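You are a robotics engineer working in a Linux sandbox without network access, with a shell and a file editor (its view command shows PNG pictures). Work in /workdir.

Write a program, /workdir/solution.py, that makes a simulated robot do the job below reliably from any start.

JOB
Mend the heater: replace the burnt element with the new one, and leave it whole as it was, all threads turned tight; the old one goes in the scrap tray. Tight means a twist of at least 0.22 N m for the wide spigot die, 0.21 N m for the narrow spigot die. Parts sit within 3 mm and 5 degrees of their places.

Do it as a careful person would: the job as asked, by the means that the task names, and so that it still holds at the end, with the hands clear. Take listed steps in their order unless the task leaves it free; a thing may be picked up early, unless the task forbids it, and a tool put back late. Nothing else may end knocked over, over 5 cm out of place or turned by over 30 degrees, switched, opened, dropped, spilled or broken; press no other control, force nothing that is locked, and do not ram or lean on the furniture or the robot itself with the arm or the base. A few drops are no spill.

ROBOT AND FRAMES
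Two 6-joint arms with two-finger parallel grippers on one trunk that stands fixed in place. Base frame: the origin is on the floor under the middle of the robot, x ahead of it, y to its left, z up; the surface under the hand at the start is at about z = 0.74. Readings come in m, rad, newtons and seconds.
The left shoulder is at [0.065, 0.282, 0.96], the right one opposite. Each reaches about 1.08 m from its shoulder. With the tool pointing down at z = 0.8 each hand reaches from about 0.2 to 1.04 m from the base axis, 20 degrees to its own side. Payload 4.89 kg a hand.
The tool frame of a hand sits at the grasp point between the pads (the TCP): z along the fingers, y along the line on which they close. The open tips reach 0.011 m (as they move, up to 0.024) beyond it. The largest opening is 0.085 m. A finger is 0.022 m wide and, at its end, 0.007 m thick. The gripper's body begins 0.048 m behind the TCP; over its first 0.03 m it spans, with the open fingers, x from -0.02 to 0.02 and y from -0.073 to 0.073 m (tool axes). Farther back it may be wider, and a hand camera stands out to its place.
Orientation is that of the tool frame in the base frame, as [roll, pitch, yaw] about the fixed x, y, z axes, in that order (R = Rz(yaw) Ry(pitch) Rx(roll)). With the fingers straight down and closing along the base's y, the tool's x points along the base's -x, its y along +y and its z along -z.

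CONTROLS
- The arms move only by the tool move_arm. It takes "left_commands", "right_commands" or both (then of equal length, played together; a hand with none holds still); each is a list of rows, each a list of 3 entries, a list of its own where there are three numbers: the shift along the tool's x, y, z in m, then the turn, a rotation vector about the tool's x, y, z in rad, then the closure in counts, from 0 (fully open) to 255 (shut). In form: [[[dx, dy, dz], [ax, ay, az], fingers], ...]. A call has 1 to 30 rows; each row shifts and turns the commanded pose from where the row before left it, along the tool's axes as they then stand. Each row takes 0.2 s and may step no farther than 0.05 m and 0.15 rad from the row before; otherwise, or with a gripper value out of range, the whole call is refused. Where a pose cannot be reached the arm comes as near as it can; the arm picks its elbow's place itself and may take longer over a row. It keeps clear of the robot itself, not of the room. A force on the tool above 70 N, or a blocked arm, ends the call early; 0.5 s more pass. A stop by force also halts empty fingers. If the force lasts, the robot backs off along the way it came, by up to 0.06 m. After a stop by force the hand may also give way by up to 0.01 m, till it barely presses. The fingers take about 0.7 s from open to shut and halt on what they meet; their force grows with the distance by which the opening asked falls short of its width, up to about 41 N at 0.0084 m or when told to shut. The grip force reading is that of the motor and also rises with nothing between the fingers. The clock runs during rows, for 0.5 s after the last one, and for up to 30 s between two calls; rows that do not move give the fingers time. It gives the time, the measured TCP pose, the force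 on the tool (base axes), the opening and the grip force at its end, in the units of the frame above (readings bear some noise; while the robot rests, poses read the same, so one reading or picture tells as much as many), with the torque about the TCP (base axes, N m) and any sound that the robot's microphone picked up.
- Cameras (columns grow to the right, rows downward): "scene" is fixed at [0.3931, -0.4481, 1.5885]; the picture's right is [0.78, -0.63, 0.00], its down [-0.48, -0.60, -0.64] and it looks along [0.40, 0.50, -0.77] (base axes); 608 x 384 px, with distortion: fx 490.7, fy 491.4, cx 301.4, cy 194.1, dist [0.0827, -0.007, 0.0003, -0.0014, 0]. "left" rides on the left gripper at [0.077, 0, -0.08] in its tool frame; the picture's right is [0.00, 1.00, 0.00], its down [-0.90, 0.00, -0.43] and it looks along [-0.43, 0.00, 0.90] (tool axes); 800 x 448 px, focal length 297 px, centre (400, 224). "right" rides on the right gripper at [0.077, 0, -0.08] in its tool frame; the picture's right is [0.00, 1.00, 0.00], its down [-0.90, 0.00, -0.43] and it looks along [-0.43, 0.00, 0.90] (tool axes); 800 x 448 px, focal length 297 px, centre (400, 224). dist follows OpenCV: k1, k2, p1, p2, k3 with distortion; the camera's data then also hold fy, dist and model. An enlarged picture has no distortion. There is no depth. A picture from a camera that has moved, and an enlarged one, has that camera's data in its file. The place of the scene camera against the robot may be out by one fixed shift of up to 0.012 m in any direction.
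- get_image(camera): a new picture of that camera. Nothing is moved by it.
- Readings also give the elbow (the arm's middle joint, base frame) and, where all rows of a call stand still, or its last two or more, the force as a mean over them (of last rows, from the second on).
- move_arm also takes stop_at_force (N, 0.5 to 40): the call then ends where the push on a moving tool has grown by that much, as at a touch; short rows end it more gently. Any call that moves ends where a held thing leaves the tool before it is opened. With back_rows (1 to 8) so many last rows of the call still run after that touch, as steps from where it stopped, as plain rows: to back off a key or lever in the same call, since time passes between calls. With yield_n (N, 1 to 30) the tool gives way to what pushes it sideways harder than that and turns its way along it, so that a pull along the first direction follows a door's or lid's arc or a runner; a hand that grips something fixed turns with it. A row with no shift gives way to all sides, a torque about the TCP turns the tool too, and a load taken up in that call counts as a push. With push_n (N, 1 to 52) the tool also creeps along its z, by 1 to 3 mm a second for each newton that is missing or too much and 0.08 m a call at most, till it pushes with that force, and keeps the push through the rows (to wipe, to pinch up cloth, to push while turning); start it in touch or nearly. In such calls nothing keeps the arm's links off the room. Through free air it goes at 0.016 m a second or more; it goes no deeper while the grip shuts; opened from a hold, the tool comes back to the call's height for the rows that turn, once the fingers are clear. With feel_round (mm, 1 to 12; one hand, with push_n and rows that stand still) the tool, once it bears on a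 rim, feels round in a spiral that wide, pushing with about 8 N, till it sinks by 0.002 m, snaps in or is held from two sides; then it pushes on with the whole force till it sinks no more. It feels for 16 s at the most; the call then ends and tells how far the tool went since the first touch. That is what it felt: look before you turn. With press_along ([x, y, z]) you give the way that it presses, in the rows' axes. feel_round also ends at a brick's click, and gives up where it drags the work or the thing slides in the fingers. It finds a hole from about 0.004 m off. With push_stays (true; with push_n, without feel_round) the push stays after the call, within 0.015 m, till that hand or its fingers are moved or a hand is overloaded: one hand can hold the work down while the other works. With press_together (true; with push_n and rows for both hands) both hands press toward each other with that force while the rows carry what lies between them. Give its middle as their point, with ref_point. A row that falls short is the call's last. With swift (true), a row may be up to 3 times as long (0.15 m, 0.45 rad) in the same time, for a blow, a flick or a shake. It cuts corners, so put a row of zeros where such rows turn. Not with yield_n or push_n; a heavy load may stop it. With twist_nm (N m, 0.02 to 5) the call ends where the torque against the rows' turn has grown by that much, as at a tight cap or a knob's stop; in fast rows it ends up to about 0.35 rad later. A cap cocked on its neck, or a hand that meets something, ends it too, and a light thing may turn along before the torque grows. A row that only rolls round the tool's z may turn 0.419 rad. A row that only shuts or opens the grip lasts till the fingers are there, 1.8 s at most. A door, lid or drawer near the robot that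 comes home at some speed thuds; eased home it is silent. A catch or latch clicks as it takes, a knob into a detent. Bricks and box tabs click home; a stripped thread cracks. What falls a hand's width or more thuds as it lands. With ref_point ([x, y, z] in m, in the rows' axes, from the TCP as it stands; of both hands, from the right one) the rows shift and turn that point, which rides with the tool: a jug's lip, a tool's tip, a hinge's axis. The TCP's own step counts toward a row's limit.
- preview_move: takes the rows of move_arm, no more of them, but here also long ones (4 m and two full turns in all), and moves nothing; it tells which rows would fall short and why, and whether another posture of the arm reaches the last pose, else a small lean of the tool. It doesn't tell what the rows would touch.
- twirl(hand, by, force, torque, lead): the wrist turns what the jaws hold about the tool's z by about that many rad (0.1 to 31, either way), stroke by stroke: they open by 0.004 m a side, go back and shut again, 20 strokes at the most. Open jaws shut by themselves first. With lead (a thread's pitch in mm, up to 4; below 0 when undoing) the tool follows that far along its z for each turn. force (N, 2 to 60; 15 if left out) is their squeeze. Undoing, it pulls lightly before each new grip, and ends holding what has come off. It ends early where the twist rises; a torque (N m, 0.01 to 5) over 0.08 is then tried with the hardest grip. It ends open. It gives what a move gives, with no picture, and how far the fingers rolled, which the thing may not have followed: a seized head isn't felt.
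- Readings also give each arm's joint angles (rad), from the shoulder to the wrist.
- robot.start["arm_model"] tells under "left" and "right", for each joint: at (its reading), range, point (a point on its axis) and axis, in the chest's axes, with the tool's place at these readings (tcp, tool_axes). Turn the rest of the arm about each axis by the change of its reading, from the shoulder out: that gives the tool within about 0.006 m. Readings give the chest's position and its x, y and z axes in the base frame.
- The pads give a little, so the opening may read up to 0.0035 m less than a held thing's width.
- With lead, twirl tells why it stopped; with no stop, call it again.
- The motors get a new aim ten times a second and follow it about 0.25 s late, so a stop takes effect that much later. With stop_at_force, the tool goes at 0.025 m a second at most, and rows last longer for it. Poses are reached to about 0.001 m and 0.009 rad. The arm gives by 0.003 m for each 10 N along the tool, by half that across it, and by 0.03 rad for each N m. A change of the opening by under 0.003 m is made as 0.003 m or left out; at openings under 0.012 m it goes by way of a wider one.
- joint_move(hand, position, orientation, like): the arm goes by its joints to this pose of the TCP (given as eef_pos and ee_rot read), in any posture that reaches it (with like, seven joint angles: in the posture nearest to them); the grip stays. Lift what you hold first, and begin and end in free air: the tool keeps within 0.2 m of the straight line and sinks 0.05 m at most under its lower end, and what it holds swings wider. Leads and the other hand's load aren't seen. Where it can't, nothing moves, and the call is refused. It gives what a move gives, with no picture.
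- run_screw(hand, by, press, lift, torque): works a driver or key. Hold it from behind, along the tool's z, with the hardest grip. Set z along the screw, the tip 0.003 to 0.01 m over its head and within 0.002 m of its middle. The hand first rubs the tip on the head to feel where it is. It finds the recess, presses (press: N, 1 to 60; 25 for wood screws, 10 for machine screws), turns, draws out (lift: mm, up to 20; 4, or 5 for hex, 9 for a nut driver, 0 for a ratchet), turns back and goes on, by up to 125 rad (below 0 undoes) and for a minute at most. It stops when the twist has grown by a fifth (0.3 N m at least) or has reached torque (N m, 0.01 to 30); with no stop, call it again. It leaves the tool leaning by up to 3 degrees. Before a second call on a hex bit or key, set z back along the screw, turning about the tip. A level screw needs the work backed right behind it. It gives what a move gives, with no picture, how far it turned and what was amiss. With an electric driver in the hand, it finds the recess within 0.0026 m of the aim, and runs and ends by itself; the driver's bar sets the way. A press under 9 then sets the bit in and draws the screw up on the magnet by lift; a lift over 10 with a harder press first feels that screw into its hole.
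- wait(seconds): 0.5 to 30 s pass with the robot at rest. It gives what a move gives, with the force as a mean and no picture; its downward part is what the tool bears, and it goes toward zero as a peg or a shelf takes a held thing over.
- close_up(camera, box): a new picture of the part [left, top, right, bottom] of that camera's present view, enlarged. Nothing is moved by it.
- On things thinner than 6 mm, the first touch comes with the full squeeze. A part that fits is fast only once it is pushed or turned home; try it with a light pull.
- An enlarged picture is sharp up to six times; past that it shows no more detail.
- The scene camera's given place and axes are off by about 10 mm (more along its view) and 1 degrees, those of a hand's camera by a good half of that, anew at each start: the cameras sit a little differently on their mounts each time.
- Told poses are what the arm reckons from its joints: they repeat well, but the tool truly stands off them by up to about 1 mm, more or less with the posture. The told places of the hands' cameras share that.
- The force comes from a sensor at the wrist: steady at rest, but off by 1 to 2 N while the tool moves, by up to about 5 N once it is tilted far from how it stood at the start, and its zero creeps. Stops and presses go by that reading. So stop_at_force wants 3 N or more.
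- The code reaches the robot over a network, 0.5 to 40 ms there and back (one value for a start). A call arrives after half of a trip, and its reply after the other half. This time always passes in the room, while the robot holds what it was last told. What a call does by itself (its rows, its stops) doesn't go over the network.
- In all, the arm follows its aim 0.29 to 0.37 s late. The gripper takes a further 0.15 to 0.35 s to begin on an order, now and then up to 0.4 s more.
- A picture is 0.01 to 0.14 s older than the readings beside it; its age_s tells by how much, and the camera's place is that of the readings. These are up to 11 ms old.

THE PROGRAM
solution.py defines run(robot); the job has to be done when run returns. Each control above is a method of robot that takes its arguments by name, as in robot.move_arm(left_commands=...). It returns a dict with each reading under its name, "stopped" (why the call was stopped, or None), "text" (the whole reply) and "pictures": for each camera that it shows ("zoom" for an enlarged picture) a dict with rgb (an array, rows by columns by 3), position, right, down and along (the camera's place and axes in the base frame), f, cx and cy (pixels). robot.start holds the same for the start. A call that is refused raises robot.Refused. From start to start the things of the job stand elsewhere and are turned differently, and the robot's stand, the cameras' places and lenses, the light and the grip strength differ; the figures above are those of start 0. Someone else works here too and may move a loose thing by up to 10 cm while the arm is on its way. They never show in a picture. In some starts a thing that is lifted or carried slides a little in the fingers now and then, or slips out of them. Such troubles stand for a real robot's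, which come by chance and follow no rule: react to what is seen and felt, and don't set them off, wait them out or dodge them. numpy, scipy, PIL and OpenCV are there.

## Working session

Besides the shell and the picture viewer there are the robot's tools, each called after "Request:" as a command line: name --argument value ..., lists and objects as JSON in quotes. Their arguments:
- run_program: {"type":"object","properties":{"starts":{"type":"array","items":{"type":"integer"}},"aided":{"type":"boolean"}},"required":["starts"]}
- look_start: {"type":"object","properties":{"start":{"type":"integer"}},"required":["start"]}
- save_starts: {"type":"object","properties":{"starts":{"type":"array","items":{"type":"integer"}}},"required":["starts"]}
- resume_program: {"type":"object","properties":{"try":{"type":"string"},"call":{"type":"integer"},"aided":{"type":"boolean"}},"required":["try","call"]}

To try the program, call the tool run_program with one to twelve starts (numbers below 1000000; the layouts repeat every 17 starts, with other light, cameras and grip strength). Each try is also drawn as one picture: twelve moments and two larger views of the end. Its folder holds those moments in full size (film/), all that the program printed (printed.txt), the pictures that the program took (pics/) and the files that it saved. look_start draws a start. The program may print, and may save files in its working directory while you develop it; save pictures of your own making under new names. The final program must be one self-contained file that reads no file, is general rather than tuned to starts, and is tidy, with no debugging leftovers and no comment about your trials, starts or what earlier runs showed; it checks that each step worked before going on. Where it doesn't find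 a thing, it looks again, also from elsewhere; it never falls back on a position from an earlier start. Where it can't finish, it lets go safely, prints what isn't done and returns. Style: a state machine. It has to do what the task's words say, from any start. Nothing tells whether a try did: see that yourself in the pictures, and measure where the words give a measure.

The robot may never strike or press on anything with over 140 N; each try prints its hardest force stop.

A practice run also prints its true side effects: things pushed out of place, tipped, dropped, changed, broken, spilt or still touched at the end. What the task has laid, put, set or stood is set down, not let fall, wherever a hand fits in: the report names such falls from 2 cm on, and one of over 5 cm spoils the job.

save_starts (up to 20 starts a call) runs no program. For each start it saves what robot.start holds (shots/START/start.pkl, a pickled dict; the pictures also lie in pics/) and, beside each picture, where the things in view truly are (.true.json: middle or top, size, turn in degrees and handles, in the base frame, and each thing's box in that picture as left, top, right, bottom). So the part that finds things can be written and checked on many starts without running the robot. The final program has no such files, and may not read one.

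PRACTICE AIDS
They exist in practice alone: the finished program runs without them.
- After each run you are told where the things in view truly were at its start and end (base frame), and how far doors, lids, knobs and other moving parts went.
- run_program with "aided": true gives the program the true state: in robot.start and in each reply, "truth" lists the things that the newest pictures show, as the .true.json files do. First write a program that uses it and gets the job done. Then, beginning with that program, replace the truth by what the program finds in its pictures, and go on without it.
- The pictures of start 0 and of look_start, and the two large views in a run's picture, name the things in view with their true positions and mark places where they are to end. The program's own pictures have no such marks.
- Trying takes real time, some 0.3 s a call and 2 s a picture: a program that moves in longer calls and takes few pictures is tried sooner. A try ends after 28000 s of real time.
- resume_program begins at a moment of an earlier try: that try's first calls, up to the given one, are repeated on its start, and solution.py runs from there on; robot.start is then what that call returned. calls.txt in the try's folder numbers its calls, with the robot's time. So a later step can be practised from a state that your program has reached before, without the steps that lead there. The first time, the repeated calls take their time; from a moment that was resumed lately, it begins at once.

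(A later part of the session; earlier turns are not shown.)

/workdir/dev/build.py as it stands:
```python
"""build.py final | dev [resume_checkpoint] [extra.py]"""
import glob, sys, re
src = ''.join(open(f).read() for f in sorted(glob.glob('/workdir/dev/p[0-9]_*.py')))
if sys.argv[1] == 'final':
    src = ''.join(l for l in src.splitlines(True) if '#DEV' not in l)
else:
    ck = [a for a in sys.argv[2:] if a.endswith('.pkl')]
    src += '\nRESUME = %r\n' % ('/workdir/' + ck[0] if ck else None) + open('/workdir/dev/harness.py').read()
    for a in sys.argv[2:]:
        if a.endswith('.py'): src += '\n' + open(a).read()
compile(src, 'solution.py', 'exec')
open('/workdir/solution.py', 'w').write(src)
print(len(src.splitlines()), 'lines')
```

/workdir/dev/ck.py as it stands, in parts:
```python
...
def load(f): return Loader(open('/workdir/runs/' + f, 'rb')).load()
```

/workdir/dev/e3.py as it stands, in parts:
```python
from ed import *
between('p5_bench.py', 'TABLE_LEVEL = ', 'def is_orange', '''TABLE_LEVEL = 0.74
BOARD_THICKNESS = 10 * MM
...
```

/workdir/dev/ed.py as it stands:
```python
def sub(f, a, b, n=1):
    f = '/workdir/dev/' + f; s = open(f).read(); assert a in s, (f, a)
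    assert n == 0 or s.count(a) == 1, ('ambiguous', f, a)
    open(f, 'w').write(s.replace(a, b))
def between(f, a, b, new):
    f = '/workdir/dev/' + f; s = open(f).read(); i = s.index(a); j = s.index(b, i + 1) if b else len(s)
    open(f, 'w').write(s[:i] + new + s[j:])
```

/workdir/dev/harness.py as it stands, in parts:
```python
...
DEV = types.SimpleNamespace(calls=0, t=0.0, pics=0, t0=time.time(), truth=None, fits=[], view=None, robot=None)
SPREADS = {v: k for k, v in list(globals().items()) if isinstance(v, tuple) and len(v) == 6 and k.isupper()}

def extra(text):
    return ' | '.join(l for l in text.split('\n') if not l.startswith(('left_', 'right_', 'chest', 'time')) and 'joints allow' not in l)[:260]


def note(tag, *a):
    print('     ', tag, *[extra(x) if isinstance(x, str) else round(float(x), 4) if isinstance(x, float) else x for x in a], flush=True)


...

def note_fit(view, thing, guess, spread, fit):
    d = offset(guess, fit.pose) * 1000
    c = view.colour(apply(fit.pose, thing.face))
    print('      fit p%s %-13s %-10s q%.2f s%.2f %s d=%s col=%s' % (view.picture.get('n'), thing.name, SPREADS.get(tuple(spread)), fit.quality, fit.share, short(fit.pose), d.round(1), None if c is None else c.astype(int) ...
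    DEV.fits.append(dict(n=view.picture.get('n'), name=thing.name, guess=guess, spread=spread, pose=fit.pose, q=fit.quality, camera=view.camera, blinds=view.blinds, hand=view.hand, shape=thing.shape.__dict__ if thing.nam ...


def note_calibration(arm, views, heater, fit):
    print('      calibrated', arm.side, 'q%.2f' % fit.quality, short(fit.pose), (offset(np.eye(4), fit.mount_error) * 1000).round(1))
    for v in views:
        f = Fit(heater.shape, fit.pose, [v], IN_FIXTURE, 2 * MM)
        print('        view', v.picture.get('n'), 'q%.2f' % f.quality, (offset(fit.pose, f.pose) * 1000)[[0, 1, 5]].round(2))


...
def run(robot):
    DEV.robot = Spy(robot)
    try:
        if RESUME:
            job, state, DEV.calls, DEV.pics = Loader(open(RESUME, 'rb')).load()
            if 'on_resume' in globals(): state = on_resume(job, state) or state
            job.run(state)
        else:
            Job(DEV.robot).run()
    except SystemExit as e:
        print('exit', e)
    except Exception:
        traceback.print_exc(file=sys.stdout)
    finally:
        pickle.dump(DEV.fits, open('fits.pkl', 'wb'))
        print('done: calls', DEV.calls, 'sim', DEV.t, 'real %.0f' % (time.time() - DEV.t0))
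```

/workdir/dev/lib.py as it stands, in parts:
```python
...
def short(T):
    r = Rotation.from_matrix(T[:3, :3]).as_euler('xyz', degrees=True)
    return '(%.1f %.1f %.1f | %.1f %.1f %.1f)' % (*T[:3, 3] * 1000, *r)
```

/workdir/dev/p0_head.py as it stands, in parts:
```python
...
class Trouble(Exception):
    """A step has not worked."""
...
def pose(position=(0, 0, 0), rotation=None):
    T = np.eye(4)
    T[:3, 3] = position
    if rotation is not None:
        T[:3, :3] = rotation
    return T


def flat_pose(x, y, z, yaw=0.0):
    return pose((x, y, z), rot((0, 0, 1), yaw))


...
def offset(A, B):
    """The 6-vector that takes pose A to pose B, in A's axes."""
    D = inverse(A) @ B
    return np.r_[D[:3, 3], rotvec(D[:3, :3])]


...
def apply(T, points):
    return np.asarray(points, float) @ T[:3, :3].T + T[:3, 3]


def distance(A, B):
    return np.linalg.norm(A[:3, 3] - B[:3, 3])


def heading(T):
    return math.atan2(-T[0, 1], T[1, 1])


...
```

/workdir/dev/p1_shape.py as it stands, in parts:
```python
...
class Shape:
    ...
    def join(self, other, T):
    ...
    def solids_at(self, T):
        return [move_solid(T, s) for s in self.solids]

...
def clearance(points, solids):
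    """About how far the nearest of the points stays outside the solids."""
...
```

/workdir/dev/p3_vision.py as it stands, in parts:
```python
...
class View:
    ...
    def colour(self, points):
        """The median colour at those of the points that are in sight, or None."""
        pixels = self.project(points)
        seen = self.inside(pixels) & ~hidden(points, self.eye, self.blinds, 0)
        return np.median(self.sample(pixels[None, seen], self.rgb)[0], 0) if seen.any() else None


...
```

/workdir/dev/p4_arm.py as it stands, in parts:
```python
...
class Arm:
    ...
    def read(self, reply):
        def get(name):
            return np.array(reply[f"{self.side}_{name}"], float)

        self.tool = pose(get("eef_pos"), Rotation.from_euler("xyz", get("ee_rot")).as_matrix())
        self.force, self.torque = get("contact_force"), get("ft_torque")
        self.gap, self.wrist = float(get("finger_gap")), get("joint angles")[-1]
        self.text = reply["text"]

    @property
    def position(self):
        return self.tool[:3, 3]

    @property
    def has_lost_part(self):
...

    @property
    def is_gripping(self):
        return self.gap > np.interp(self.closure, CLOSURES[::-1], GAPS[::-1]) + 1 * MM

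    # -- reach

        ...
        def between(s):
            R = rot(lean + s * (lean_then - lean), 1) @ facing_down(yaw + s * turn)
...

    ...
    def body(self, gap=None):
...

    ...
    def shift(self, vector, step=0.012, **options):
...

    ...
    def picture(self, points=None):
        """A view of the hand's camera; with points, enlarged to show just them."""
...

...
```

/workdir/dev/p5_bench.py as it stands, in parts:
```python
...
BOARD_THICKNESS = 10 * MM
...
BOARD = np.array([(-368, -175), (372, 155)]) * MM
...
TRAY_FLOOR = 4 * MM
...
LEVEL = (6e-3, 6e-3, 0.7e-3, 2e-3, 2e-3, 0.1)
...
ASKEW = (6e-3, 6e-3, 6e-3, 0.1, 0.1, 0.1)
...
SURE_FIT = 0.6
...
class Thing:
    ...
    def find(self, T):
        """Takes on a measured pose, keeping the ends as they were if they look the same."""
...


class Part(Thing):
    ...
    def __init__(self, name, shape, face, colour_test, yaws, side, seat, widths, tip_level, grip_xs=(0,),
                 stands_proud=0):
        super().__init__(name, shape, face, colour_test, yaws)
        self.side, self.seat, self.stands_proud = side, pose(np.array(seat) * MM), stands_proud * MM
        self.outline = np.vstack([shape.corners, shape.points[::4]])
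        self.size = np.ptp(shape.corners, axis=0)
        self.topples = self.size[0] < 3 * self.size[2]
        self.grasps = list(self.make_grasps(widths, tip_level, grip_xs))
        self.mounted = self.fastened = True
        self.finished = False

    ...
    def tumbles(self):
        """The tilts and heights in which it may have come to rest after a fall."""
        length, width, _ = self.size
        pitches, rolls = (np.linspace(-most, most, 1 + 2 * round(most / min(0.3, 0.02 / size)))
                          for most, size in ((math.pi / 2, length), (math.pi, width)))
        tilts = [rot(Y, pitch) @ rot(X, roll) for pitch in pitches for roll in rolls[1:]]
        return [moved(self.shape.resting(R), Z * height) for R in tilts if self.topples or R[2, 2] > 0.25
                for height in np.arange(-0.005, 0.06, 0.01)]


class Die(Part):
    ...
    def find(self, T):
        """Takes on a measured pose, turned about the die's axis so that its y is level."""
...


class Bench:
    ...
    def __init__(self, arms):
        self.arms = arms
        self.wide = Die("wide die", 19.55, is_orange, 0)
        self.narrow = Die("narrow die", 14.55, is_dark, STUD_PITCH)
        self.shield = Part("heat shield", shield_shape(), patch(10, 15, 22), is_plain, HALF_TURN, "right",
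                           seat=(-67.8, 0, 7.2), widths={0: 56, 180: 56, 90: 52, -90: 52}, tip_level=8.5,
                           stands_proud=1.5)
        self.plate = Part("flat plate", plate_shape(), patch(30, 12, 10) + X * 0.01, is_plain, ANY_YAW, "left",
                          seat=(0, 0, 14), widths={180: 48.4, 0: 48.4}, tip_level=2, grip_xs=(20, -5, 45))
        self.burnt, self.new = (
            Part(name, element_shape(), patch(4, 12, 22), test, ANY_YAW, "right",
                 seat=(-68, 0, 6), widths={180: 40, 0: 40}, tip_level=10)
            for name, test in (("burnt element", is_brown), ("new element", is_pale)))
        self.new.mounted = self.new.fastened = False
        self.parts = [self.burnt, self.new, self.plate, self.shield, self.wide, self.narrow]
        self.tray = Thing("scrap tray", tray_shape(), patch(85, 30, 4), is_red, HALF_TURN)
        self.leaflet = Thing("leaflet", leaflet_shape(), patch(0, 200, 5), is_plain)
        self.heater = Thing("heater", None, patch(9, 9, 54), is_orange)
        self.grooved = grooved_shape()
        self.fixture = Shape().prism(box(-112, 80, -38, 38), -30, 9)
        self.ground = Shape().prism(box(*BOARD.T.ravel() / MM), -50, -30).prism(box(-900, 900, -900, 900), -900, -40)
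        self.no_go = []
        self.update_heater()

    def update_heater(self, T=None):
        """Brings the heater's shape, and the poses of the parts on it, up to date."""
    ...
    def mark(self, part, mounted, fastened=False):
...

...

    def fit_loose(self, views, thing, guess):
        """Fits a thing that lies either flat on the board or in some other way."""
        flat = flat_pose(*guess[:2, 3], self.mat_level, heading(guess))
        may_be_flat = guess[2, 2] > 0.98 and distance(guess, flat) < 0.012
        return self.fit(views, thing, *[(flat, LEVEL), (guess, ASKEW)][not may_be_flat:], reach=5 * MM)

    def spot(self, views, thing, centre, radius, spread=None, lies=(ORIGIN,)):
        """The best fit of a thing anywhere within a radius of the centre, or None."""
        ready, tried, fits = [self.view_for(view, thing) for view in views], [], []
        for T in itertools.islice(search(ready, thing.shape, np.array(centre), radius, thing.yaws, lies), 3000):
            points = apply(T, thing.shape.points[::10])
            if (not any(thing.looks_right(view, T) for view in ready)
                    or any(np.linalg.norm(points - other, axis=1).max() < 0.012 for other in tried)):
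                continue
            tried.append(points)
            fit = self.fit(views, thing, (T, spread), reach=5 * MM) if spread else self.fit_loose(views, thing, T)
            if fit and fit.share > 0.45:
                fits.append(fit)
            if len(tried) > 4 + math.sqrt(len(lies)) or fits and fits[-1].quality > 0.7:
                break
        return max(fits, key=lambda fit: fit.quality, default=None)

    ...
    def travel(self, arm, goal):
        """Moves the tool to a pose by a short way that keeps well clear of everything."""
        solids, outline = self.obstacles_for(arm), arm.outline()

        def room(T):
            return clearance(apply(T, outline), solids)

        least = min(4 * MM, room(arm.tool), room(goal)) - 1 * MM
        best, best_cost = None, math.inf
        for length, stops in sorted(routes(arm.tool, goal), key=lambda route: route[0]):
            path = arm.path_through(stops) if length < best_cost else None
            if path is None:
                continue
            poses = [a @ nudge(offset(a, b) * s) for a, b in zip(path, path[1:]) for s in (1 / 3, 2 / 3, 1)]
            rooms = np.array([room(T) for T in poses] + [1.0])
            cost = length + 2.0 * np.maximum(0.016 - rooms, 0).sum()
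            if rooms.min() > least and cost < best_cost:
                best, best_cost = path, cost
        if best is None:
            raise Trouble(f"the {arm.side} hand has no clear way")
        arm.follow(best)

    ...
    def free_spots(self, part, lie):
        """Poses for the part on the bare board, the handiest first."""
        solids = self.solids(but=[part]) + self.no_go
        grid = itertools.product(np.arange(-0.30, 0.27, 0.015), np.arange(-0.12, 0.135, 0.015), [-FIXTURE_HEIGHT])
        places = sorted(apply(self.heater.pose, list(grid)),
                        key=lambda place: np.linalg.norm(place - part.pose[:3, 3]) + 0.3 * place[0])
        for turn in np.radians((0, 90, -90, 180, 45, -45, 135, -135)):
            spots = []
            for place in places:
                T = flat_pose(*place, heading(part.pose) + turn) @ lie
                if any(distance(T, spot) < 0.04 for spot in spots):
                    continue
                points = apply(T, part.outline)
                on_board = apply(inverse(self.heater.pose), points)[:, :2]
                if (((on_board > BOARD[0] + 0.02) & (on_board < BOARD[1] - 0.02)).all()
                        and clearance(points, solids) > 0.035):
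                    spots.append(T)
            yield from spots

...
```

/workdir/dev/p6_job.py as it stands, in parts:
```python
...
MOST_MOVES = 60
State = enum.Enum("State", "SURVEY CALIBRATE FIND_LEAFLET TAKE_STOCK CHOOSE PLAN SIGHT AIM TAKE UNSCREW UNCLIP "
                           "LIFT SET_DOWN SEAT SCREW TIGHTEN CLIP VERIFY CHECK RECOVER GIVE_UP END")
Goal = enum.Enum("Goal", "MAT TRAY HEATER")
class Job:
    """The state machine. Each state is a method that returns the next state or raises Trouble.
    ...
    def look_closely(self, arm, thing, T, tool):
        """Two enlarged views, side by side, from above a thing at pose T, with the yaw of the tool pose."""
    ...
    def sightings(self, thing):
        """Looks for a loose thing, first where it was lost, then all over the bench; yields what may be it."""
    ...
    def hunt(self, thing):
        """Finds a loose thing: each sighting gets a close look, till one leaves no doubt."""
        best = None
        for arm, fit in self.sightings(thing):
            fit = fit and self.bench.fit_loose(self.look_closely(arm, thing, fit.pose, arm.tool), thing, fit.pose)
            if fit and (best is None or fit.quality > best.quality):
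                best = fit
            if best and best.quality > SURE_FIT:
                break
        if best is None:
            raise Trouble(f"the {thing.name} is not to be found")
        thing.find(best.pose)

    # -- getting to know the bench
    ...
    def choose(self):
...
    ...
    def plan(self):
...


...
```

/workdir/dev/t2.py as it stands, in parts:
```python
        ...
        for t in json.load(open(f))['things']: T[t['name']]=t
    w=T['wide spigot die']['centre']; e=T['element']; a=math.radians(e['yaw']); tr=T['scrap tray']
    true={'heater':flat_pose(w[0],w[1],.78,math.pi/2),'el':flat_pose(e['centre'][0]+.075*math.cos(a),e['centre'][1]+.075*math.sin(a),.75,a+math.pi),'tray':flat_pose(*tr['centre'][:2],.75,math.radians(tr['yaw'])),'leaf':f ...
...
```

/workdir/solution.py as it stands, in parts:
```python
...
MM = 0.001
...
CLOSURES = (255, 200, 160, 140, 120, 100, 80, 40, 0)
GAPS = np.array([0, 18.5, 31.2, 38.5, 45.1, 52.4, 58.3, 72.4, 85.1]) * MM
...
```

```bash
                bench.update_heater(flat_pose(*fit.pose[:2, 3], level, heading(fit.pose)))
                behind = flat_pose(0, BOARD[0, 1] - 0.015, TABLE_LEVEL - level, -math.pi / 2)
                bench.leaflet.pose = heater.pose @ behind
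                return State.CALIBRATE
        raise Trouble("the heater is not to be found")

    def overviews(self):
        for arm in self.arms[::-1]:
            yield arm.picture()
        for arm, x, y in ((self.right, 0.65, -0.1), (self.left, 0.72, 0.15), (self.right, 0.5, 0)):
            self.go(arm, pose((x, y, 1.08), rot(Y, -0.2) @ DOWN))
            yield arm.picture()

    def calibrate(self):
        """Finds how each hand's camera really sits, from views of the heater and a touch on it."""
        for arm in self.arms:
            if arm.heater_level is None:
                self.calibrate_arm(arm)
        return State.FIND_LEAFLET

    def calibrate_arm(self, arm):
        bench, heater = self.bench, self.bench.heater
        arm.set_gap(GAPS[-1])
        views, sightings = [], []
        for along, yaw, height in ((0, 90, 95), (-0.045, 0, 140), (0.045, 0, 95), (0, 0, 52), (0, -90, 75)):
            target = apply(heater.pose, (along, 0, 0.03))
            tool = pose(target + Z * height * MM, facing_down(math.radians(yaw)))
            view = self.look_from(arm, tool, target, heater.corners())
            fit = bench.spot([view], heater, heater.pose[:3, 3], 0.03, ROUGH)
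            if fit:
                views.append(bench.view_for(view, heater))
                sightings.append(view.project(heater.corners(fit.pose)))
        if len(views) < 3:
            raise Trouble(f"the {arm.side} camera does not make out the heater")
        T, _ = reconcile(heater, views, sightings)
        bench.update_heater(T)
        level = self.feel_heater_level(arm)
        bench.update_heater(moved(T, Z * (level - T[2, 3])))
        T, mount_error = reconcile(heater, views, sightings)
        for view in views:
            view.camera = view.told @ mount_error
        fit = Fit(heater.shape, T, views, IN_FIXTURE, 2 * MM, mount_spread=MOUNT)
        note_calibration(arm, views, heater, fit)  #DEV
        if fit.quality < GOOD_FIT:
            raise Trouble(f"the views of the {arm.side} camera disagree")
        arm.mount_error, arm.heater_level = fit.mount_error, level
        bench.update_heater(fit.pose)

    def feel_heater_level(self, arm):
        expected = fingertips_on(self.bench.shield if arm is self.right else self.bench.narrow, 0)
        arm.bear_down(7, self.touch(arm, expected))
        level = self.bench.heater.pose[2, 3] + arm.position[2] - expected[2, 3] + PAD_GIVE
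        arm.shift(Z * 0.02)
        return level

    def touch(self, arm, tool):
        """Comes down with shut fingers till they bear near this pose. Returns the force's zero."""
        over = moved(tool, Z * 0.014)
        if arm.position[2] < over[2, 3]:
            arm.shift(Z * (over[2, 3] - arm.position[2]))
        arm.set_gap(0)
        self.bench.travel(arm, over)
        arm.settle(over)
        zero = arm.force[2]
        if not arm.lower(tool[2, 3] - 0.012, 0.024):
            raise Trouble(f"the {arm.side} hand has felt nothing")
        return zero

    def find_leaflet(self):
        """Measures where the leaflet stands, since the hands must keep off it."""
        bench, arm, leaflet = self.bench, self.right, self.bench.leaflet
        foot, back = leaflet.pose[:3, 3], heading(leaflet.pose)
        leaflet.yaws = (back - 0.14, back + 0.14)
        for aside in (-0.04, 0.04, -0.12):
            self.go(arm, pose((foot[0] - 0.24, foot[1] + aside, 1.05), rot(Y, -0.55) @ DOWN))
            fit = bench.spot([arm.picture()], leaflet, foot, 0.1, ROUGH)
            if fit:
                leaflet.find(flat_pose(*fit.pose[:2, 3], foot[2], heading(fit.pose)))
                break
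        return State.TAKE_STOCK

    def take_stock(self):
        for thing in [self.bench.tray] + self.bench.parts:
            if thing.pose is None:
                self.hunt(thing)
        return State.CHOOSE

    # -- choosing a move

    def choose(self):
        """Parts come off from the top down and go on from the bottom up; strays are cleared away first."""
        bench = self.bench
        to_do = [part for part in bench.parts if not part.finished]
        self.moves += 1
        if not to_do:
            return State.CHECK
        if self.moves > MOST_MOVES:
            return State.GIVE_UP
        self.sighted = False
        for part in to_do:
            if not part.mounted and bench.is_on_seat(part, part.pose, part.stands_proud):
                bench.mark(part, mounted=True)
                if part is to_do[0] and part is not bench.burnt:
                    self.part, self.goal = part, Goal.HEATER
                    return State.PLAN if part.threaded else State.CLIP if part is bench.shield else State.VERIFY
        strays = [part for part in to_do if not part.mounted and not bench.lies_well(part)]
        in_the_way = [part for part in to_do if part.mounted] + sorted(strays, key=lambda part: part is self.part)
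        self.part = in_the_way[-1] if in_the_way else to_do[0]
        self.goal = Goal.TRAY if self.part is bench.burnt else Goal.MAT if in_the_way else Goal.HEATER
        return State.PLAN

    def destinations(self):
        """Goals with their places: the part's own goal, and failing that the mat."""
        bench, part = self.bench, self.part
        if self.goal is not Goal.MAT:
            yield self.goal, bench.tray_spots(part) if self.goal is Goal.TRAY else [bench.seat_of(part)]
        for lie in part.lies():
            yield Goal.MAT, list(bench.free_spots(part, lie))

    def manner(self, arm, grasp):
        return self.part, arm, grasp.lean, grasp.yaw

    def suits(self, arm, grasp, goal):
        """Whether the part can be taken in this way, for what is then to be done with it."""
        bench, part = self.bench, self.part
        if part.threaded and grasp.lean and (part.mounted or goal is Goal.HEATER):
            return False
        if part is bench.shield and part.mounted:
            helping = apply(hold_down_pose(bench.heater), arm.body(0).points)
            if clearance(helping, arm.body(grasp.opening).solids_at(part.pose @ grasp.tool)) < 0.02:
                return False
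        return bench.can_work(arm, part, part.pose, grasp)

    def plan(self):
        """Chooses a hand, a grasp and a place that all go together; what has failed twice comes later."""
        bench, part = self.bench, self.part

        def cost(option):
            arm, grasp = option
            return grasp.cost + 25 * (arm.side != part.side) + 50 * (self.troubles.count(self.manner(arm, grasp)) // 2)

        options = sorted(itertools.product(self.arms, part.grasps), key=cost)
        for goal, places in self.destinations():
            for arm, grasp in options:
                for place in places if self.suits(arm, grasp, goal) else ():
                    if bench.can_work(arm, part, place, grasp):
                        self.sighted &= arm is self.arm
                        self.arm, self.grasp, self.goal, self.place = arm, grasp, goal, place
                        return State.AIM if self.sighted or goal is Goal.MAT else State.SIGHT
        raise Trouble(f"no hand can take the {part.name}")

    def sight(self):
        """Looks at the place while the hand is still empty."""
        bench, arm = self.bench, self.arm
        arm.set_gap(GAPS[-1])
        tool = moved(bench.lifted(self.part, self.place) @ self.grasp.tool, Z * 0.02)
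        if self.goal is Goal.HEATER:
            self.measure_heater(arm, tool)
        elif not self.measure(arm, bench.tray, pose(rotation=DOWN)):
            return State.TAKE_STOCK
        self.sighted = True
        return State.PLAN

    # -- taking a part

    def aim(self):
        """A last look at the part before the fingers go round it."""
        arm, part = self.arm, self.part
        arm.set_gap(self.grasp.opening)
        tool = part.pose @ self.grasp.tool
        if part.mounted:
            self.measure_heater(arm, moved(tool, Z * 0.05))
        elif not self.measure(arm, part, tool):
            return State.TAKE_STOCK
        return State.TAKE if self.suits(arm, self.grasp, self.goal) else State.CHOOSE

    def take(self):
        bench, arm, part, grasp = self.bench, self.arm, self.part, self.grasp
        tool = part.pose @ grasp.tool
        before = tool @ pose(-Z * grasp.backing)
        bench.travel(arm, before)
        arm.settle(before)
        if arm.approach(tool[:3, 3], 0.004) and distance(arm.tool, tool) > 3 * MM:
            raise Trouble(f"the fingers have met something on their way to the {part.name}")
        arm.settle(tool)
        self.grip_at(0)
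        if abs(arm.gap - grasp.width) > 4 * MM:
            raise Trouble(f"the fingers have not got the {part.name}")
        if not part.mounted:
            tries = (part.pose, LEVEL), (part.pose, ASKEW)
            fit = bench.fit([arm.picture(part.corners())], part, *tries, reach=5 * MM, pivot=grasp.tool)
            if fit is None or distance(fit.pose @ grasp.tool, tool) > 6 * MM:
                raise Trouble(f"the {part.name} does not sit right in the fingers")
            part.pose = fit.pose
        arm.grip = inverse(arm.tool) @ part.pose
        if part.mounted and part.threaded:
            return State.SCREW if self.goal is Goal.HEATER else State.UNSCREW
        return State.UNCLIP if part.mounted and part is bench.shield else State.LIFT

    def grip_at(self, gap):
        """Notes what the wrist's sensor reads with free fingers, then closes them."""
        self.zero, self.zero_twist = self.arm.force[2], self.arm.torque[2]
        self.arm.set_gap(gap)

    def stroke_back(self, direction, axis, gap, room=2 * math.pi):
        """Opens, winds the wrist back to make room for a stroke in this direction, and grips again."""
        arm = self.arm
        arm.set_gap(self.grasp.width + 0.01)
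        back = min(arm.room_to_roll(-direction), room - arm.room_to_roll(direction))
        if back > 0:
            arm.roll(-direction * back)
        arm.settle(pose((*axis[:2], arm.position[2]), facing_down(lean_and_yaw(arm.tool)[1])))
        self.grip_at(gap)

    def comes_free(self):
        """Tries a light pull; if more than the part's own weight hangs on, gives way again."""
        arm = self.arm
        arm.shift(Z * 3.5 * MM, step=1.5 * MM)
        note('free?', self.zero - arm.force[2])  #DEV
        if self.zero - arm.force[2] < 3.6:
            return True
        arm.shift(-Z * 3.5 * MM, step=1.5 * MM)
        return False

    def unscrew(self):
        arm, part = self.arm, self.part
        turns = 0
        for _ in range(9):
            stroke = arm.room_to_roll(-1)
            if arm.roll(-stroke, THREAD_PITCH):
                raise Trouble(f"the {part.name} does not turn")
            turns += stroke / (2 * math.pi)
            if (turns > THREAD_TURNS + 0.1 or not part.fastened) and self.comes_free():
                return State.LIFT
            self.stroke_back(-1, part.pose[:3, 3], 0)
        raise Trouble(f"the {part.name} does not come off its thread")

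    def unclip(self):
        """One hand holds the heater down beside the shield while the other pulls the shield off."""
        arm, helper = self.arm, self.other(self.arm)
        helper.bear_down(HOLD_DOWN_FORCE, self.touch(helper, hold_down_pose(self.bench.heater)))
        start = arm.position[2]
        while arm.position[2] < start + 7 * MM or self.zero - arm.force[2] > 3:
            if arm.shift(Z * 2 * MM, step=1 * MM) or self.zero - arm.force[2] > HOLD_DOWN_FORCE + 10:
                raise Trouble("the heat shield does not come off")
            note('pull', arm.position, arm.force, arm.gap, arm.text)  #DEV
        helper.shift(Z * 0.04, step=8 * MM)
        self.send_to_rest(helper)
        return State.LIFT

    def lift(self):
        bench, arm, part = self.bench, self.arm, self.part
        if not self.comes_free():
            raise Trouble(f"the {part.name} is stuck")
        level = bench.carry_level(part, part.pose)
        arm.held = part
        bench.mark(part, mounted=False)
        self.raise_to(level)
        if not self.see_grip():
            raise Trouble(f"the {part.name} cannot be made out in the fingers")
        self.raise_to(level)
        return State.SEAT if self.goal is Goal.HEATER else State.SET_DOWN

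    def raise_to(self, level):
        arm = self.arm
        rise = level - self.part.corners(arm.tool @ arm.grip)[:, 2].min()
        if rise > 1.5 * MM:
            arm.shift(Z * rise, step=8 * MM)

    def see_grip(self):
        """Sees how the part sits in the fingers by now. Returns whether it could be made out."""
        bench, arm, part = self.bench, self.arm, self.part
        guess, pivot = arm.tool @ arm.grip, inverse(arm.grip)
        views = [arm.picture(part.corners(guess))]
        fit = bench.fit(views, part, (guess, IN_GRIP), (guess, SLID), reach=3 * MM, pivot=pivot)
        if fit is None or fit.quality < 0.55:
            slides = [(arm.tool @ slide @ arm.grip, SLID) for slide in slides_in_fingers()]
            fit = bench.fit(views, part, (guess, IN_GRIP), *slides, pivot=pivot)
        if fit:
            arm.grip = inverse(arm.tool) @ fit.pose
        return fit is not None

    # -- putting a part

    def carry_over(self, place):
        """Brings the part over a place. Returns whether it could be made out there."""
        arm, over = self.arm, self.bench.lifted(self.part, place)
        self.bench.travel(arm, over @ inverse(arm.grip))
        seen = self.see_grip()
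        arm.settle(over @ inverse(arm.grip))
        return seen

    def let_go(self):
        self.arm.let_go(self.grasp.opening)
        self.arm.shift(-self.arm.tool[:3, 2] * self.grasp.backing)

    def set_down(self):
        bench, arm, part = self.bench, self.arm, self.part
        seen = self.carry_over(self.place)
        height = (self.place @ inverse(arm.grip))[2, 3]
        if not arm.lower(height - 0.016, 0.022):
            raise Trouble(f"the {part.name} has met no ground")
        if seen and arm.position[2] > height + 6 * MM:
            bench.no_go += part.shape.solids_at(self.place)
            raise Trouble(f"something lies under the {part.name}")
        part.pose = self.place
        self.let_go()
        return State.VERIFY

    def seat(self):
        bench, arm, part = self.bench, self.arm, self.part
        place = bench.seat_of(part)
        if part.threaded:
            place = place @ flat_pose(0, 0, 0, heading(arm.tool @ arm.grip))
        if not self.carry_over(place):
            raise Trouble(f"the {part.name} cannot be made out in the fingers")
        if part.threaded and np.abs(apply(arm.grip, [(0, 0, 0), (0, 0, 0.03)])[:, :2]).max() > 1.5 * MM:
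            raise Trouble(f"the {part.name} has shifted in the fingers")
        height = (place @ inverse(arm.grip))[2, 3] + part.stands_proud
        arm.lower(height - 3 * MM, 0.03)
        note('seat', (arm.position[2] - height) / MM, arm.force)  #DEV
        if arm.position[2] > height + 1.2 * MM:
            arm.feel_round()
            note('felt', (arm.position[2] - height) / MM, arm.position, arm.force, arm.text)  #DEV
        if arm.position[2] > height + 1.2 * MM:
            raise Trouble(f"the {part.name} does not go onto its seat")
        arm.held = None
        bench.mark(part, mounted=True)
        if part.threaded:
            return State.SCREW
        self.let_go()
        return State.CLIP if part is bench.shield else State.VERIFY

    def screw(self):
        """Runs the die down its thread, the last half turn slowly, till it begins to bear."""
        arm, part = self.arm, self.part
        arm.shift(-Z * 1 * MM)
        axis, angle, brisk = arm.position.copy(), 0.0, (THREAD_TURNS - 0.5) * 2 * math.pi
        while angle < brisk + 4 * math.pi:
            if arm.room_to_roll(1) < 0.3:
                self.stroke_back(1, axis, self.grasp.width - 2.5 * MM)
            wrist = arm.wrist
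            if angle < brisk - 0.2:
                stopped = arm.roll(min(arm.room_to_roll(1), brisk - angle), THREAD_PITCH, twist_nm=0.15)
            else:
                stopped = arm.roll(min(arm.room_to_roll(1), 1.8), THREAD_PITCH, step=0.06, twist_nm=0.1)
            angle += abs(arm.wrist - wrist)
            note('screw', angle, arm.position, arm.force, arm.torque, arm.wrist, arm.text[:60])  #DEV
            if stopped or abs(arm.torque[2] - self.zero_twist) > 0.12:
                self.bench.mark(part, mounted=True, fastened=True)
                return State.TIGHTEN
        raise Trouble(f"the {part.name} does not take its thread")

    def tighten(self):
        """Grips the die anew, hard, and turns it by small steps till the twist is ample."""
        arm = self.arm
        for _ in range(4):
            self.stroke_back(1, arm.position.copy(), 0, room=1.2)
            for _ in range(40):
                twist = arm.torque[2] - self.zero_twist
                note('tighten', arm.wrist, twist)  #DEV
                if twist > TIGHT_TWIST:
                    self.let_go()
                    return State.VERIFY
                arm.roll(0.028 if twist < 0.24 else 0.014)
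        raise Trouble(f"the {self.part.name} does not get tight")

    def clip(self):
        arm = self.arm
        zero = self.touch(arm, fingertips_on(self.part, lean_and_yaw(arm.tool)[1]))
        snapped = arm.bear_down(CLIP_FORCE, zero, until="snap")
        note('clip', snapped, arm.position, arm.force, arm.text)  #DEV
        arm.shift(Z * 0.04, step=8 * MM)
        if not snapped:
            raise Trouble("the heat shield has not snapped home")
        self.bench.mark(self.part, mounted=True, fastened=True)
        return State.VERIFY

    def verify(self):
        """Sees whether the part is where it was meant to go."""
        bench, arm, part = self.bench, self.arm, self.part
        if self.goal is Goal.HEATER:
            fit = bench.fit(self.look_closely(arm, part, part.pose, arm.tool), part, (part.pose, ON_SEAT))
            if fit is None or not bench.is_on_seat(part, fit.pose):
                if not part.fastened:
                    bench.mark(part, mounted=False)
                    part.lose()
                raise Trouble(f"the {part.name} does not sit on its seat")
            part.finished = True
        elif self.measure(arm, part, arm.tool) and self.goal is Goal.TRAY:
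            part.finished = self.measure(arm, bench.tray, arm.tool) and bench.is_in_tray(part)
        return State.TAKE_STOCK

    # -- ending

    def check(self):
        """A last look into the tray and at the whole heater, then the hands withdraw."""
        bench, arm = self.bench, self.right
        arm.set_gap(GAPS[-1])
        if not all(self.measure(arm, thing, arm.rest) for thing in (bench.tray, bench.burnt)):
            return State.TAKE_STOCK
        if not bench.is_in_tray(bench.burnt):
            bench.burnt.finished = False
            return State.CHOOSE
        self.measure_heater(arm, pose(bench.heater.pose[:3, 3] + Z * 0.125, DOWN))
        for arm in self.arms:
            self.send_to_rest(arm)
        print("The heater is mended.")
        return State.END

    def recover(self):
        """Frees the hands. A part that is still held goes to the mat; one that has fallen is looked for."""
        bench, arm, part = self.bench, self.arm, self.part
        arm.wait()
        if arm.has_lost_part:
            part.pose, arm.held = arm.tool @ arm.grip, None
            part.lose()
        if arm.held:
            part.pose = arm.tool @ arm.grip
            self.raise_to(bench.carry_level(part, part.pose))
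            self.grasp, self.goal = self.grasp._replace(tool=inverse(arm.grip)), Goal.MAT
            for _, places in self.destinations():
                for self.place in places:
                    if bench.can_work(arm, part, self.place, self.grasp):
                        return State.SET_DOWN
            return State.GIVE_UP
        self.clear_hands()
        if bench.heater.pose is None:
            return State.SURVEY
        return State.CALIBRATE if any(arm.heater_level is None for arm in self.arms) else State.TAKE_STOCK

    def clear_hands(self):
        if self.arm.is_gripping:
            self.arm.let_go(self.arm.gap + 9 * MM)
        for arm in (self.other(self.arm), self.arm):
            if arm.position[2] < CLEAR_HEIGHT:
                arm.shift(Z * (CLEAR_HEIGHT - arm.position[2]))

    def give_up(self):
        """Lowers what is held till it bears, lets go and withdraws."""
        try:
            if self.arm.held:
                self.arm.held = None
                self.arm.lower(TABLE_LEVEL, 0.1)
            self.clear_hands()
            for arm in self.arms:
                self.send_to_rest(arm)
        except (Trouble, self.arm.robot.Refused) as trouble:
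            print(trouble)
        print("Not done:", ", ".join(part.name for part in self.bench.parts if not part.finished) or "the last check")
        return State.END


def fingertips_on(part, yaw):
    """The tool pose that puts the shut fingertips on the middle of a part's top."""
    return pose(apply(part.pose, Z * (part.size[2] + tip_reach(0))), facing_down(yaw))


def hold_down_pose(heater):
    """The tool pose, slanting away from the shield, that puts a fingertip's edge on the plate beside it."""
    slant = heater.pose[:3, :3] @ rot(Y, math.radians(35)) @ facing_down(math.pi)
    return pose(apply(heater.pose, (-0.014, 0, 0.024)) - slant @ (0.011, 0, tip_reach(0)), slant)


def reconcile(thing, views, sightings):
    """The thing's pose at its known level, and the camera's mount error, that explain the sightings."""
    spread = np.array((0.02, 0.02, 1e-5, 1e-5, 1e-5, 0.1) + MOUNT)

    def misses(x):
        corners = thing.corners(thing.pose @ nudge(x[:6] * spread[:6]))
        mount_error = nudge(x[6:] * spread[6:])
        return np.concatenate([(view.project(corners, view.told @ mount_error) - seen).ravel() / 10
                               for view, seen in zip(views, sightings)] + [x])

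    x = least_squares(misses, np.zeros(12)).x * spread
    return thing.pose @ nudge(x[:6]), nudge(x[6:])


def run(robot):
    Job(robot).run()
E
python3 - <<'E'
import sys; sys.path.insert(0,'/workdir/dev')
from ed import *
sub('p0_head.py', "def nudge(step):", '''def facing_down(yaw):
    return rot(Z, yaw) @ DOWN


def nudge(step):''')
sub('p4_arm.py', "rot(lean + s * (lean_then - lean), 1) @ rot(Z, yaw + s * turn) @ DOWN", "rot(lean + s * (lean_then - lean), 1) @ facing_down(yaw + s * turn)")
sub('p4_arm.py', "self.gap < self.held.width / 2", "self.gap < 6 * MM")
E
```

```text
(no output)
```

```bash
cd /workdir/dev && cat > e4.py <<'E'
from ed import *
sub('p4_arm.py', '''    @property
    def is_gripping(self):
        return self.gap > np.interp(self.closure, CLOSURES[::-1], GAPS[::-1]) + 1 * MM

''', '')
sub('p4_arm.py', "        return self.held is not None and self.gap < 6 * MM", "        return self.held is not None and self.is_shut")
sub('p4_arm.py', '''    @property
    def has_lost_part''', '''    @property
    def is_shut(self):
        return self.gap < 6 * MM

    @property
    def has_lost_part''')
sub('p6_job.py', "        if self.arm.is_gripping:\n", "        if not self.arm.is_shut:\n")
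sub('p6_job.py', '''        if not to_do:
            return State.CHECK
        if self.moves > MOST_MOVES:
            return State.GIVE_UP
''', '''        if self.moves > MOST_MOVES:
            return State.GIVE_UP
        if not to_do:
            return State.CHECK
''')
between('p6_job.py', '        start = arm.position[2]\n        while', '        helper.shift(Z * 0.04', '''        start = arm.position[2]
        for _ in range(18):
            arm.shift(Z * 2 * MM, step=1 * MM)
            note('pull', arm.position, arm.force, arm.gap, arm.text)  #DEV
            if arm.position[2] > start + 7 * MM and self.zero - arm.force[2] < 3:
                break
        else:
            raise Trouble("the heat shield does not come off")
''')
sub('p5_bench.py', "np.arange(-0.005, 0.06, 0.01)", "np.linspace(-0.01, 0.06, 8)")
between('p5_bench.py', '    def fit_loose', '    def spot', '''    def fit_loose(self, views, thing, guess):
        """Fits a thing that lies flat on the table, the board or the tray's floor, or in some other way."""
        flats = [flat_pose(*guess[:2, 3], self.mat_level + step, heading(guess)) for step in (-BOARD_THICKNESS, 0, TRAY_FLOOR)]
        tries = [(flat, LEVEL) for flat in flats if guess[2, 2] > 0.99 and distance(flat, guess) < 2 * MM]
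        return self.fit(views, thing, *tries, (guess, ASKEW), reach=5 * MM)

''')
between('p6_job.py', '        best = None\n        for arm, fit in self.sightings', '        if best is None:\n            raise Trouble(f"the {thing.name} is not to be', '''        best = None
        for arm, fit in self.sightings(thing):
            try:
                fit = fit and self.bench.fit_loose(self.look_closely(arm, thing, fit.pose, arm.tool), thing, fit.pose)
            except Trouble:
                continue
            if fit and (best is None or fit.quality > best.quality):
                best = fit
            if best and best.quality > SURE_FIT:
                break
''')
between('harness.py', 'def note_fit', 'def note_calibration', '''def note_fit(views, thing, guess, spread, fit):
    d = offset(guess, fit.pose) * 1000
    c = views[-1].colour(apply(fit.pose, thing.face))
    ns = [v.picture.get('n') for v in views]
    log('      fit p%s %-13s %-10s q%.2f s%.2f %s d=%s col=%s' % (','.join(map(str, ns)), thing.name, SPREADS.get(tuple(spread)), fit.quality, fit.share, short(fit.pose), d.round(1), None if c is None else c.astype(int)))
    for view in views:
        DEV.fits.append(dict(n=view.picture.get('n'), name=thing.name, guess=guess, spread=spread, pose=fit.pose, q=fit.quality, camera=view.camera, blinds=view.blinds, hand=view.hand, shape=thing.shape.__dict__ if thing.name == 'heater' else None))


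''')
s = open('harness.py').read()
s = s.replace("print(", "log(").replace(", flush=True)", ")").replace("traceback.log(", "traceback.print_exc(")
s = s.replace("def extra(text):", '''LOG = open('log.txt', 'a')
say = print


def log(*a):
    say(*a, file=LOG, flush=True)


def print(*a):
    log('>>>', *a)
    say('[%d]' % DEV.calls, *a, flush=True)


def extra(text):''')
s = s.replace("        traceback.print_exc(file=sys.stdout)", "        print(traceback.format_exc())")
s = s.replace("        log('done: calls'", "        print('done: calls'")
open('harness.py', 'w').write(s)
E
python3 e4.py; grep -n "print\|say" harness.py; python3 build.py dev; cat > t4.py <<'E'
from lib import *
import time
note_fit = note = lambda *a: None
class Rb:
    class Refused(Exception): pass
    def __init__(s, n): s.start = pickle.load(open('/workdir/shots/%d/start.pkl' % n, 'rb'))
import json
def make(n):
    job = Job(Rb(n)); b = job.bench
    things = {}
    for f in glob.glob('/workdir/shots/%d/pics/*.true.json' % n):
        for t in json.load(open(f))['things']: things[t['name']] = t
    w = things['wide spigot die']['centre']
    b.update_heater(flat_pose(w[0], w[1], 0.78, math.pi / 2))
    b.leaflet.pose = b.heater.pose @ flat_pose(0, BOARD[0, 1] - 0.015, -0.04, -math.pi / 2)
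    t = things['scrap tray']; b.tray.pose = flat_pose(*t['centre'][:2], 0.75, math.radians(t['yaw']))
    t = things['element']; b.new.pose = flat_pose(*t['centre'][:2], 0.75, math.radians(t['yaw'] + 180)) @ pose(-X * 0.0746)
    return job
if __name__ == '__main__':
  for n in map(int, sys.argv[1:]):
    t0 = time.time(); job = make(n); b = job.bench
    print('start', n, short(b.heater.pose), 'init %.1f' % (time.time() - t0))
    while True:
        t0 = time.time()
        st = job.choose()
        if st is not State.PLAN: break
        try: job.plan()
        except Trouble as e: print('   FAIL', e); break
        p, g = job.part, job.grasp
        print('  ', p.name, job.goal.name, job.arm.side, 'lean', g.lean, 'yaw', g.yaw, 'cost', g.cost, short(job.place), '%.1fs' % (time.time() - t0))
        b.mark(p, job.goal is Goal.HEATER, job.goal is Goal.HEATER)
        if not p.mounted: p.find(job.place)
        p.finished = job.goal is not Goal.MAT
E
python3 t4.py 12 14 2
```

```text
5:np.set_printoptions(precision=4, suppress=True, linewidth=200)
11:say = print
15:    say(*a, file=LOG, flush=True)
18:def print(*a):
20:    say('[%d]' % DEV.calls, *a, flush=True)
115:        print(traceback.format_exc())
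118:        print('done: calls', DEV.calls, 'sim', DEV.t, 'real %.0f' % (time.time() - DEV.t0))
1973 linesTraceback (most recent call last):
  File "/workdir/dev/t4.py", line 21, in <module>
    t0 = time.time(); job = make(n); b = job.bench
                            ~~~~^^^
  File "/workdir/dev/t4.py", line 9, in make
    job = Job(Rb(n)); b = job.bench
  File "/workdir/dev/p6_job.py", line 28, in __init__
    self.bench = Bench(self.arms)
                 ~~~~~^^^^^^^^^^^
  File "/workdir/dev/p5_bench.py", line 159, in __init__
    self.wide = Die("wide die", 19.55, is_orange, 0)
                ~~~^^^^^^^^^^^^^^^^^^^^^^^^^^^^^^^^^
  File "/workdir/dev/p5_bench.py", line 142, in __init__
    super().__init__(name, die_shape(radius), patch(radius / 3, radius / 3, 27), colour_test, HALF_TURN, "left",
    ~~~~~~~~~~~~~~~~^^^^^^^^^^^^^^^^^^^^^^^^^^^^^^^^^^^^^^^^^^^^^^^^^^^^^^^^^^^^^^^^^^^^^^^^^^^^^^^^^^^^^^^^^^^^
                     seat=(x, 0, 24), widths=dict.fromkeys((0, 45, -45, 90, -90, 135, -135, 180), 2 * radius + 1),
                     ^^^^^^^^^^^^^^^^^^^^^^^^^^^^^^^^^^^^^^^^^^^^^^^^^^^^^^^^^^^^^^^^^^^^^^^^^^^^^^^^^^^^^^^^^^^^^
                     tip_level=12, stands_proud=5)
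                     ^^^^^^^^^^^^^^^^^^^^^^^^^^^^^
  File "/workdir/dev/p5_bench.py", line 107, in __init__
    self.grasps = list(self.make_grasps(widths, tip_level, grip_xs))
                  ~~~~^^^^^^^^^^^^^^^^^^^^^^^^^^^^^^^^^^^^^^^^^^^^^^
  File "/workdir/dev/p5_bench.py", line 112, in make_grasps
    leans = (0, 10, -10, 20, -20, 30, -30, 60, -60) + self.topples * (180, 150, -150, 120, -120)
                                                      ~~~~~~~~~~~~~^~~~~~~~~~~~~~~~~~~~~~~~~~~~~
TypeError: can't multiply sequence by non-int of type 'numpy.bool'
```

```bash
cd /workdir/dev && python3 - <<'E'
from ed import *
sub('p5_bench.py', "self.topples = self.size[0] < 3 * self.size[2]", "self.topples = bool(self.size[0] < 3 * self.size[2])")
E
python3 t4.py 12 14 2
```

```text
start 12 (884.0 40.0 780.0 | 0.0 0.0 90.0) init 0.1
   narrow die MAT left lean 0 yaw 0 cost 0.0 (794.0 100.0 750.0 | 0.0 0.0 0.0) 0.9s
   wide die MAT left lean 0 yaw 0 cost 0.0 (779.0 25.0 750.0 | 0.0 0.0 0.0) 0.9s
   heat shield MAT right lean -10 yaw 0 cost 10 (794.0 190.0 750.0 | 0.0 0.0 45.0) 2.7s
   flat plate MAT left lean 0 yaw 180 cost 0.0 (914.0 235.0 750.0 | 0.0 0.0 90.0) 0.7s
   burnt element TRAY right lean 0 yaw 180 cost 0 (799.0 -129.1 754.0 | 0.0 0.0 -90.0) 0.0s
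   new element HEATER right lean 0 yaw 180 cost 0 (884.0 -28.0 786.0 | 0.0 0.0 90.0) 0.0s
   flat plate HEATER left lean 0 yaw 180 cost 0.0 (884.0 40.0 794.0 | 0.0 0.0 90.0) 0.0s
   heat shield HEATER right lean 10 yaw 180 cost 10 (884.0 -27.8 787.2 | 0.0 0.0 90.0) 0.1s
   wide die HEATER left lean 0 yaw 0 cost 0.0 (884.0 40.0 804.0 | 0.0 0.0 0.0) 0.0s
   narrow die HEATER left lean 0 yaw 0 cost 0.0 (884.0 106.0 804.0 | 0.0 0.0 0.0) 0.0s
start 14 (734.0 40.0 780.0 | 0.0 0.0 90.0) init 0.1
   narrow die MAT left lean 0 yaw 0 cost 0.0 (719.0 190.0 750.0 | 0.0 0.0 0.0) 0.7s
   wide die MAT left lean 0 yaw 0 cost 0.0 (839.0 40.0 750.0 | 0.0 0.0 0.0) 0.7s
   heat shield MAT right lean -10 yaw 0 cost 10 (704.0 -140.0 750.0 | 0.0 0.0 90.0) 0.6s
   flat plate MAT left lean 0 yaw 180 cost 0.0 (839.0 160.0 750.0 | 0.0 0.0 90.0) 0.6s
   burnt element TRAY right lean 0 yaw 180 cost 0 (649.3 -15.2 754.0 | 0.0 0.0 98.0) 0.0s
   new element HEATER right lean 0 yaw 180 cost 0 (734.0 -28.0 786.0 | 0.0 0.0 90.0) 0.0s
   flat plate HEATER left lean 0 yaw 180 cost 0.0 (734.0 40.0 794.0 | 0.0 0.0 90.0) 0.0s
   heat shield HEATER right lean 0 yaw 0 cost 0 (734.0 -27.8 787.2 | 0.0 0.0 90.0) 0.0s
   wide die HEATER left lean 0 yaw 0 cost 0.0 (734.0 40.0 804.0 | 0.0 0.0 0.0) 0.0s
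   narrow die HEATER left lean 0 yaw 0 cost 0.0 (734.0 106.0 804.0 | 0.0 0.0 0.0) 0.0s
start 2 (634.0 40.0 780.0 | 0.0 0.0 90.0) init 0.1
   narrow die MAT left lean 0 yaw 0 cost 0.0 (544.0 100.0 750.0 | 0.0 0.0 0.0) 0.7s
   wide die MAT left lean 0 yaw 0 cost 0.0 (529.0 25.0 750.0 | 0.0 0.0 0.0) 0.8s
   heat shield MAT right lean -10 yaw 0 cost 10 (664.0 -140.0 750.0 | 0.0 0.0 90.0) 0.6s
   flat plate MAT left lean 0 yaw 180 cost 0.0 (739.0 40.0 750.0 | 0.0 0.0 90.0) 0.6s
   burnt element TRAY right lean 0 yaw 180 cost 0 (549.0 -129.1 754.0 | 0.0 0.0 -90.0) 0.0s
   new element HEATER right lean 0 yaw 180 cost 9 (634.0 -28.0 786.0 | 0.0 0.0 90.0) 0.0s
   flat plate HEATER left lean 0 yaw 180 cost 0.0 (634.0 40.0 794.0 | 0.0 0.0 90.0) 0.0s
   heat shield HEATER right lean 0 yaw 0 cost 0 (634.0 -27.8 787.2 | 0.0 0.0 90.0) 0.0s
   wide die HEATER left lean 0 yaw 0 cost 0.0 (634.0 40.0 804.0 | 0.0 0.0 0.0) 0.0s
   narrow die HEATER left lean 0 yaw 0 cost 0.0 (634.0 106.0 804.0 | 0.0 0.0 0.0) 0.0s
```

```bash
cd /workdir/dev && python3 - <<'E'
from ed import *
sub('p5_bench.py', '''        places = sorted(apply(self.heater.pose, list(grid)),
                        key=lambda place: np.linalg.norm(place - part.pose[:3, 3]) + 0.3 * place[0])
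''', '''        shoulder = next(arm.pivots[0] for arm in self.arms if arm.side == part.side)
        places = sorted(apply(self.heater.pose, list(grid)),
                        key=lambda place: np.linalg.norm(place - part.pose[:3, 3]) + 0.4 * np.abs(place - shoulder).sum())
''')
E
cat > t5.py <<'E'
from t4 import *
job = make(2); b = job.bench; arm = job.right; part = b.shield
for g in part.grasps:
    if g.cost <= 20 and abs(g.lean) == g.cost:
        helping = apply(hold_down_pose(b.heater), arm.body(0).points)
        print(g.lean, g.yaw, round(1000 * clearance(helping, arm.body(g.opening).solids_at(part.pose @ g.tool)), 1))
E
python3 t5.py
```

```text
0 0 14.6
0 180 -23.0
10 0 -6.3
10 180 -26.0
-10 0 27.9
-10 180 -18.0
20 0 -28.7
20 180 -13.5
-20 0 27.6
-20 180 -28.7
```

```bash
cd /workdir/dev && python3 - <<'E'
from ed import *
sub('p6_job.py', "solids_at(part.pose @ grasp.tool)) < 0.02:", "solids_at(part.pose @ grasp.tool)) < 0.012:")
E
python3 t4.py 0 1 2 3 4 5 6 7 8 9 10 11 12 13 14 15 16 | grep -v "lean 0 yaw \(0\|180\) cost 0"; python3 t4.py 12; python3 build.py dev
```

```text
start 0 (784.0 40.0 780.0 | 0.0 0.0 90.0) init 0.1
start 1 (684.0 40.0 780.0 | 0.0 0.0 90.0) init 0.1
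start 2 (634.0 40.0 780.0 | 0.0 0.0 90.0) init 0.1
   new element HEATER right lean 0 yaw 180 cost 9 (634.0 -28.0 786.0 | 0.0 0.0 90.0) 0.0s
start 3 (684.0 40.0 780.0 | 0.0 0.0 90.0) init 0.1
start 4 (734.0 40.0 780.0 | 0.0 0.0 90.0) init 0.1
   new element HEATER right lean 0 yaw 180 cost 18 (734.0 -28.0 786.0 | 0.0 0.0 90.0) 0.1s
start 5 (734.0 40.0 780.0 | 0.0 0.0 90.0) init 0.1
start 6 (684.0 40.0 780.0 | 0.0 0.0 90.0) init 0.1
start 7 (684.0 40.0 780.0 | 0.0 0.0 90.0) init 0.1
start 8 (784.0 40.0 780.0 | 0.0 0.0 90.0) init 0.1
start 9 (784.0 40.0 780.0 | 0.0 0.0 90.0) init 0.1
start 10 (784.0 40.0 780.0 | 0.0 0.0 90.0) init 0.1
start 11 (734.0 -10.0 780.0 | 0.0 0.0 90.0) init 0.1
start 12 (884.0 40.0 780.0 | 0.0 0.0 90.0) init 0.1
start 13 (684.0 -60.0 780.0 | 0.0 0.0 90.0) init 0.1
start 14 (734.0 40.0 780.0 | 0.0 0.0 90.0) init 0.1
start 15 (634.0 -10.0 780.0 | 0.0 0.0 90.0) init 0.1
start 16 (684.0 -60.0 780.0 | 0.0 0.0 90.0) init 0.1
start 12 (884.0 40.0 780.0 | 0.0 0.0 90.0) init 0.1
   narrow die MAT left lean 0 yaw 0 cost 0.0 (824.0 175.0 750.0 | 0.0 0.0 0.0) 0.8s
   wide die MAT left lean 0 yaw 0 cost 0.0 (779.0 85.0 750.0 | 0.0 0.0 0.0) 0.9s
   heat shield MAT right lean 0 yaw 0 cost 0 (779.0 -35.0 750.0 | 0.0 0.0 90.0) 0.6s
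   flat plate MAT left lean 0 yaw 180 cost 0.0 (779.0 280.0 750.0 | 0.0 0.0 90.0) 0.6s
   burnt element TRAY right lean 0 yaw 180 cost 0 (799.0 -129.1 754.0 | 0.0 0.0 -90.0) 0.0s
   new element HEATER right lean 0 yaw 180 cost 0 (884.0 -28.0 786.0 | 0.0 0.0 90.0) 0.0s
   flat plate HEATER left lean 0 yaw 180 cost 0.0 (884.0 40.0 794.0 | 0.0 0.0 90.0) 0.0s
   heat shield HEATER right lean 0 yaw 0 cost 0 (884.0 -27.8 787.2 | 0.0 0.0 90.0) 0.0s
   wide die HEATER left lean 0 yaw 0 cost 0.0 (884.0 40.0 804.0 | 0.0 0.0 0.0) 0.0s
   narrow die HEATER left lean 0 yaw 0 cost 0.0 (884.0 106.0 804.0 | 0.0 0.0 0.0) 0.0s
1974 lines
```

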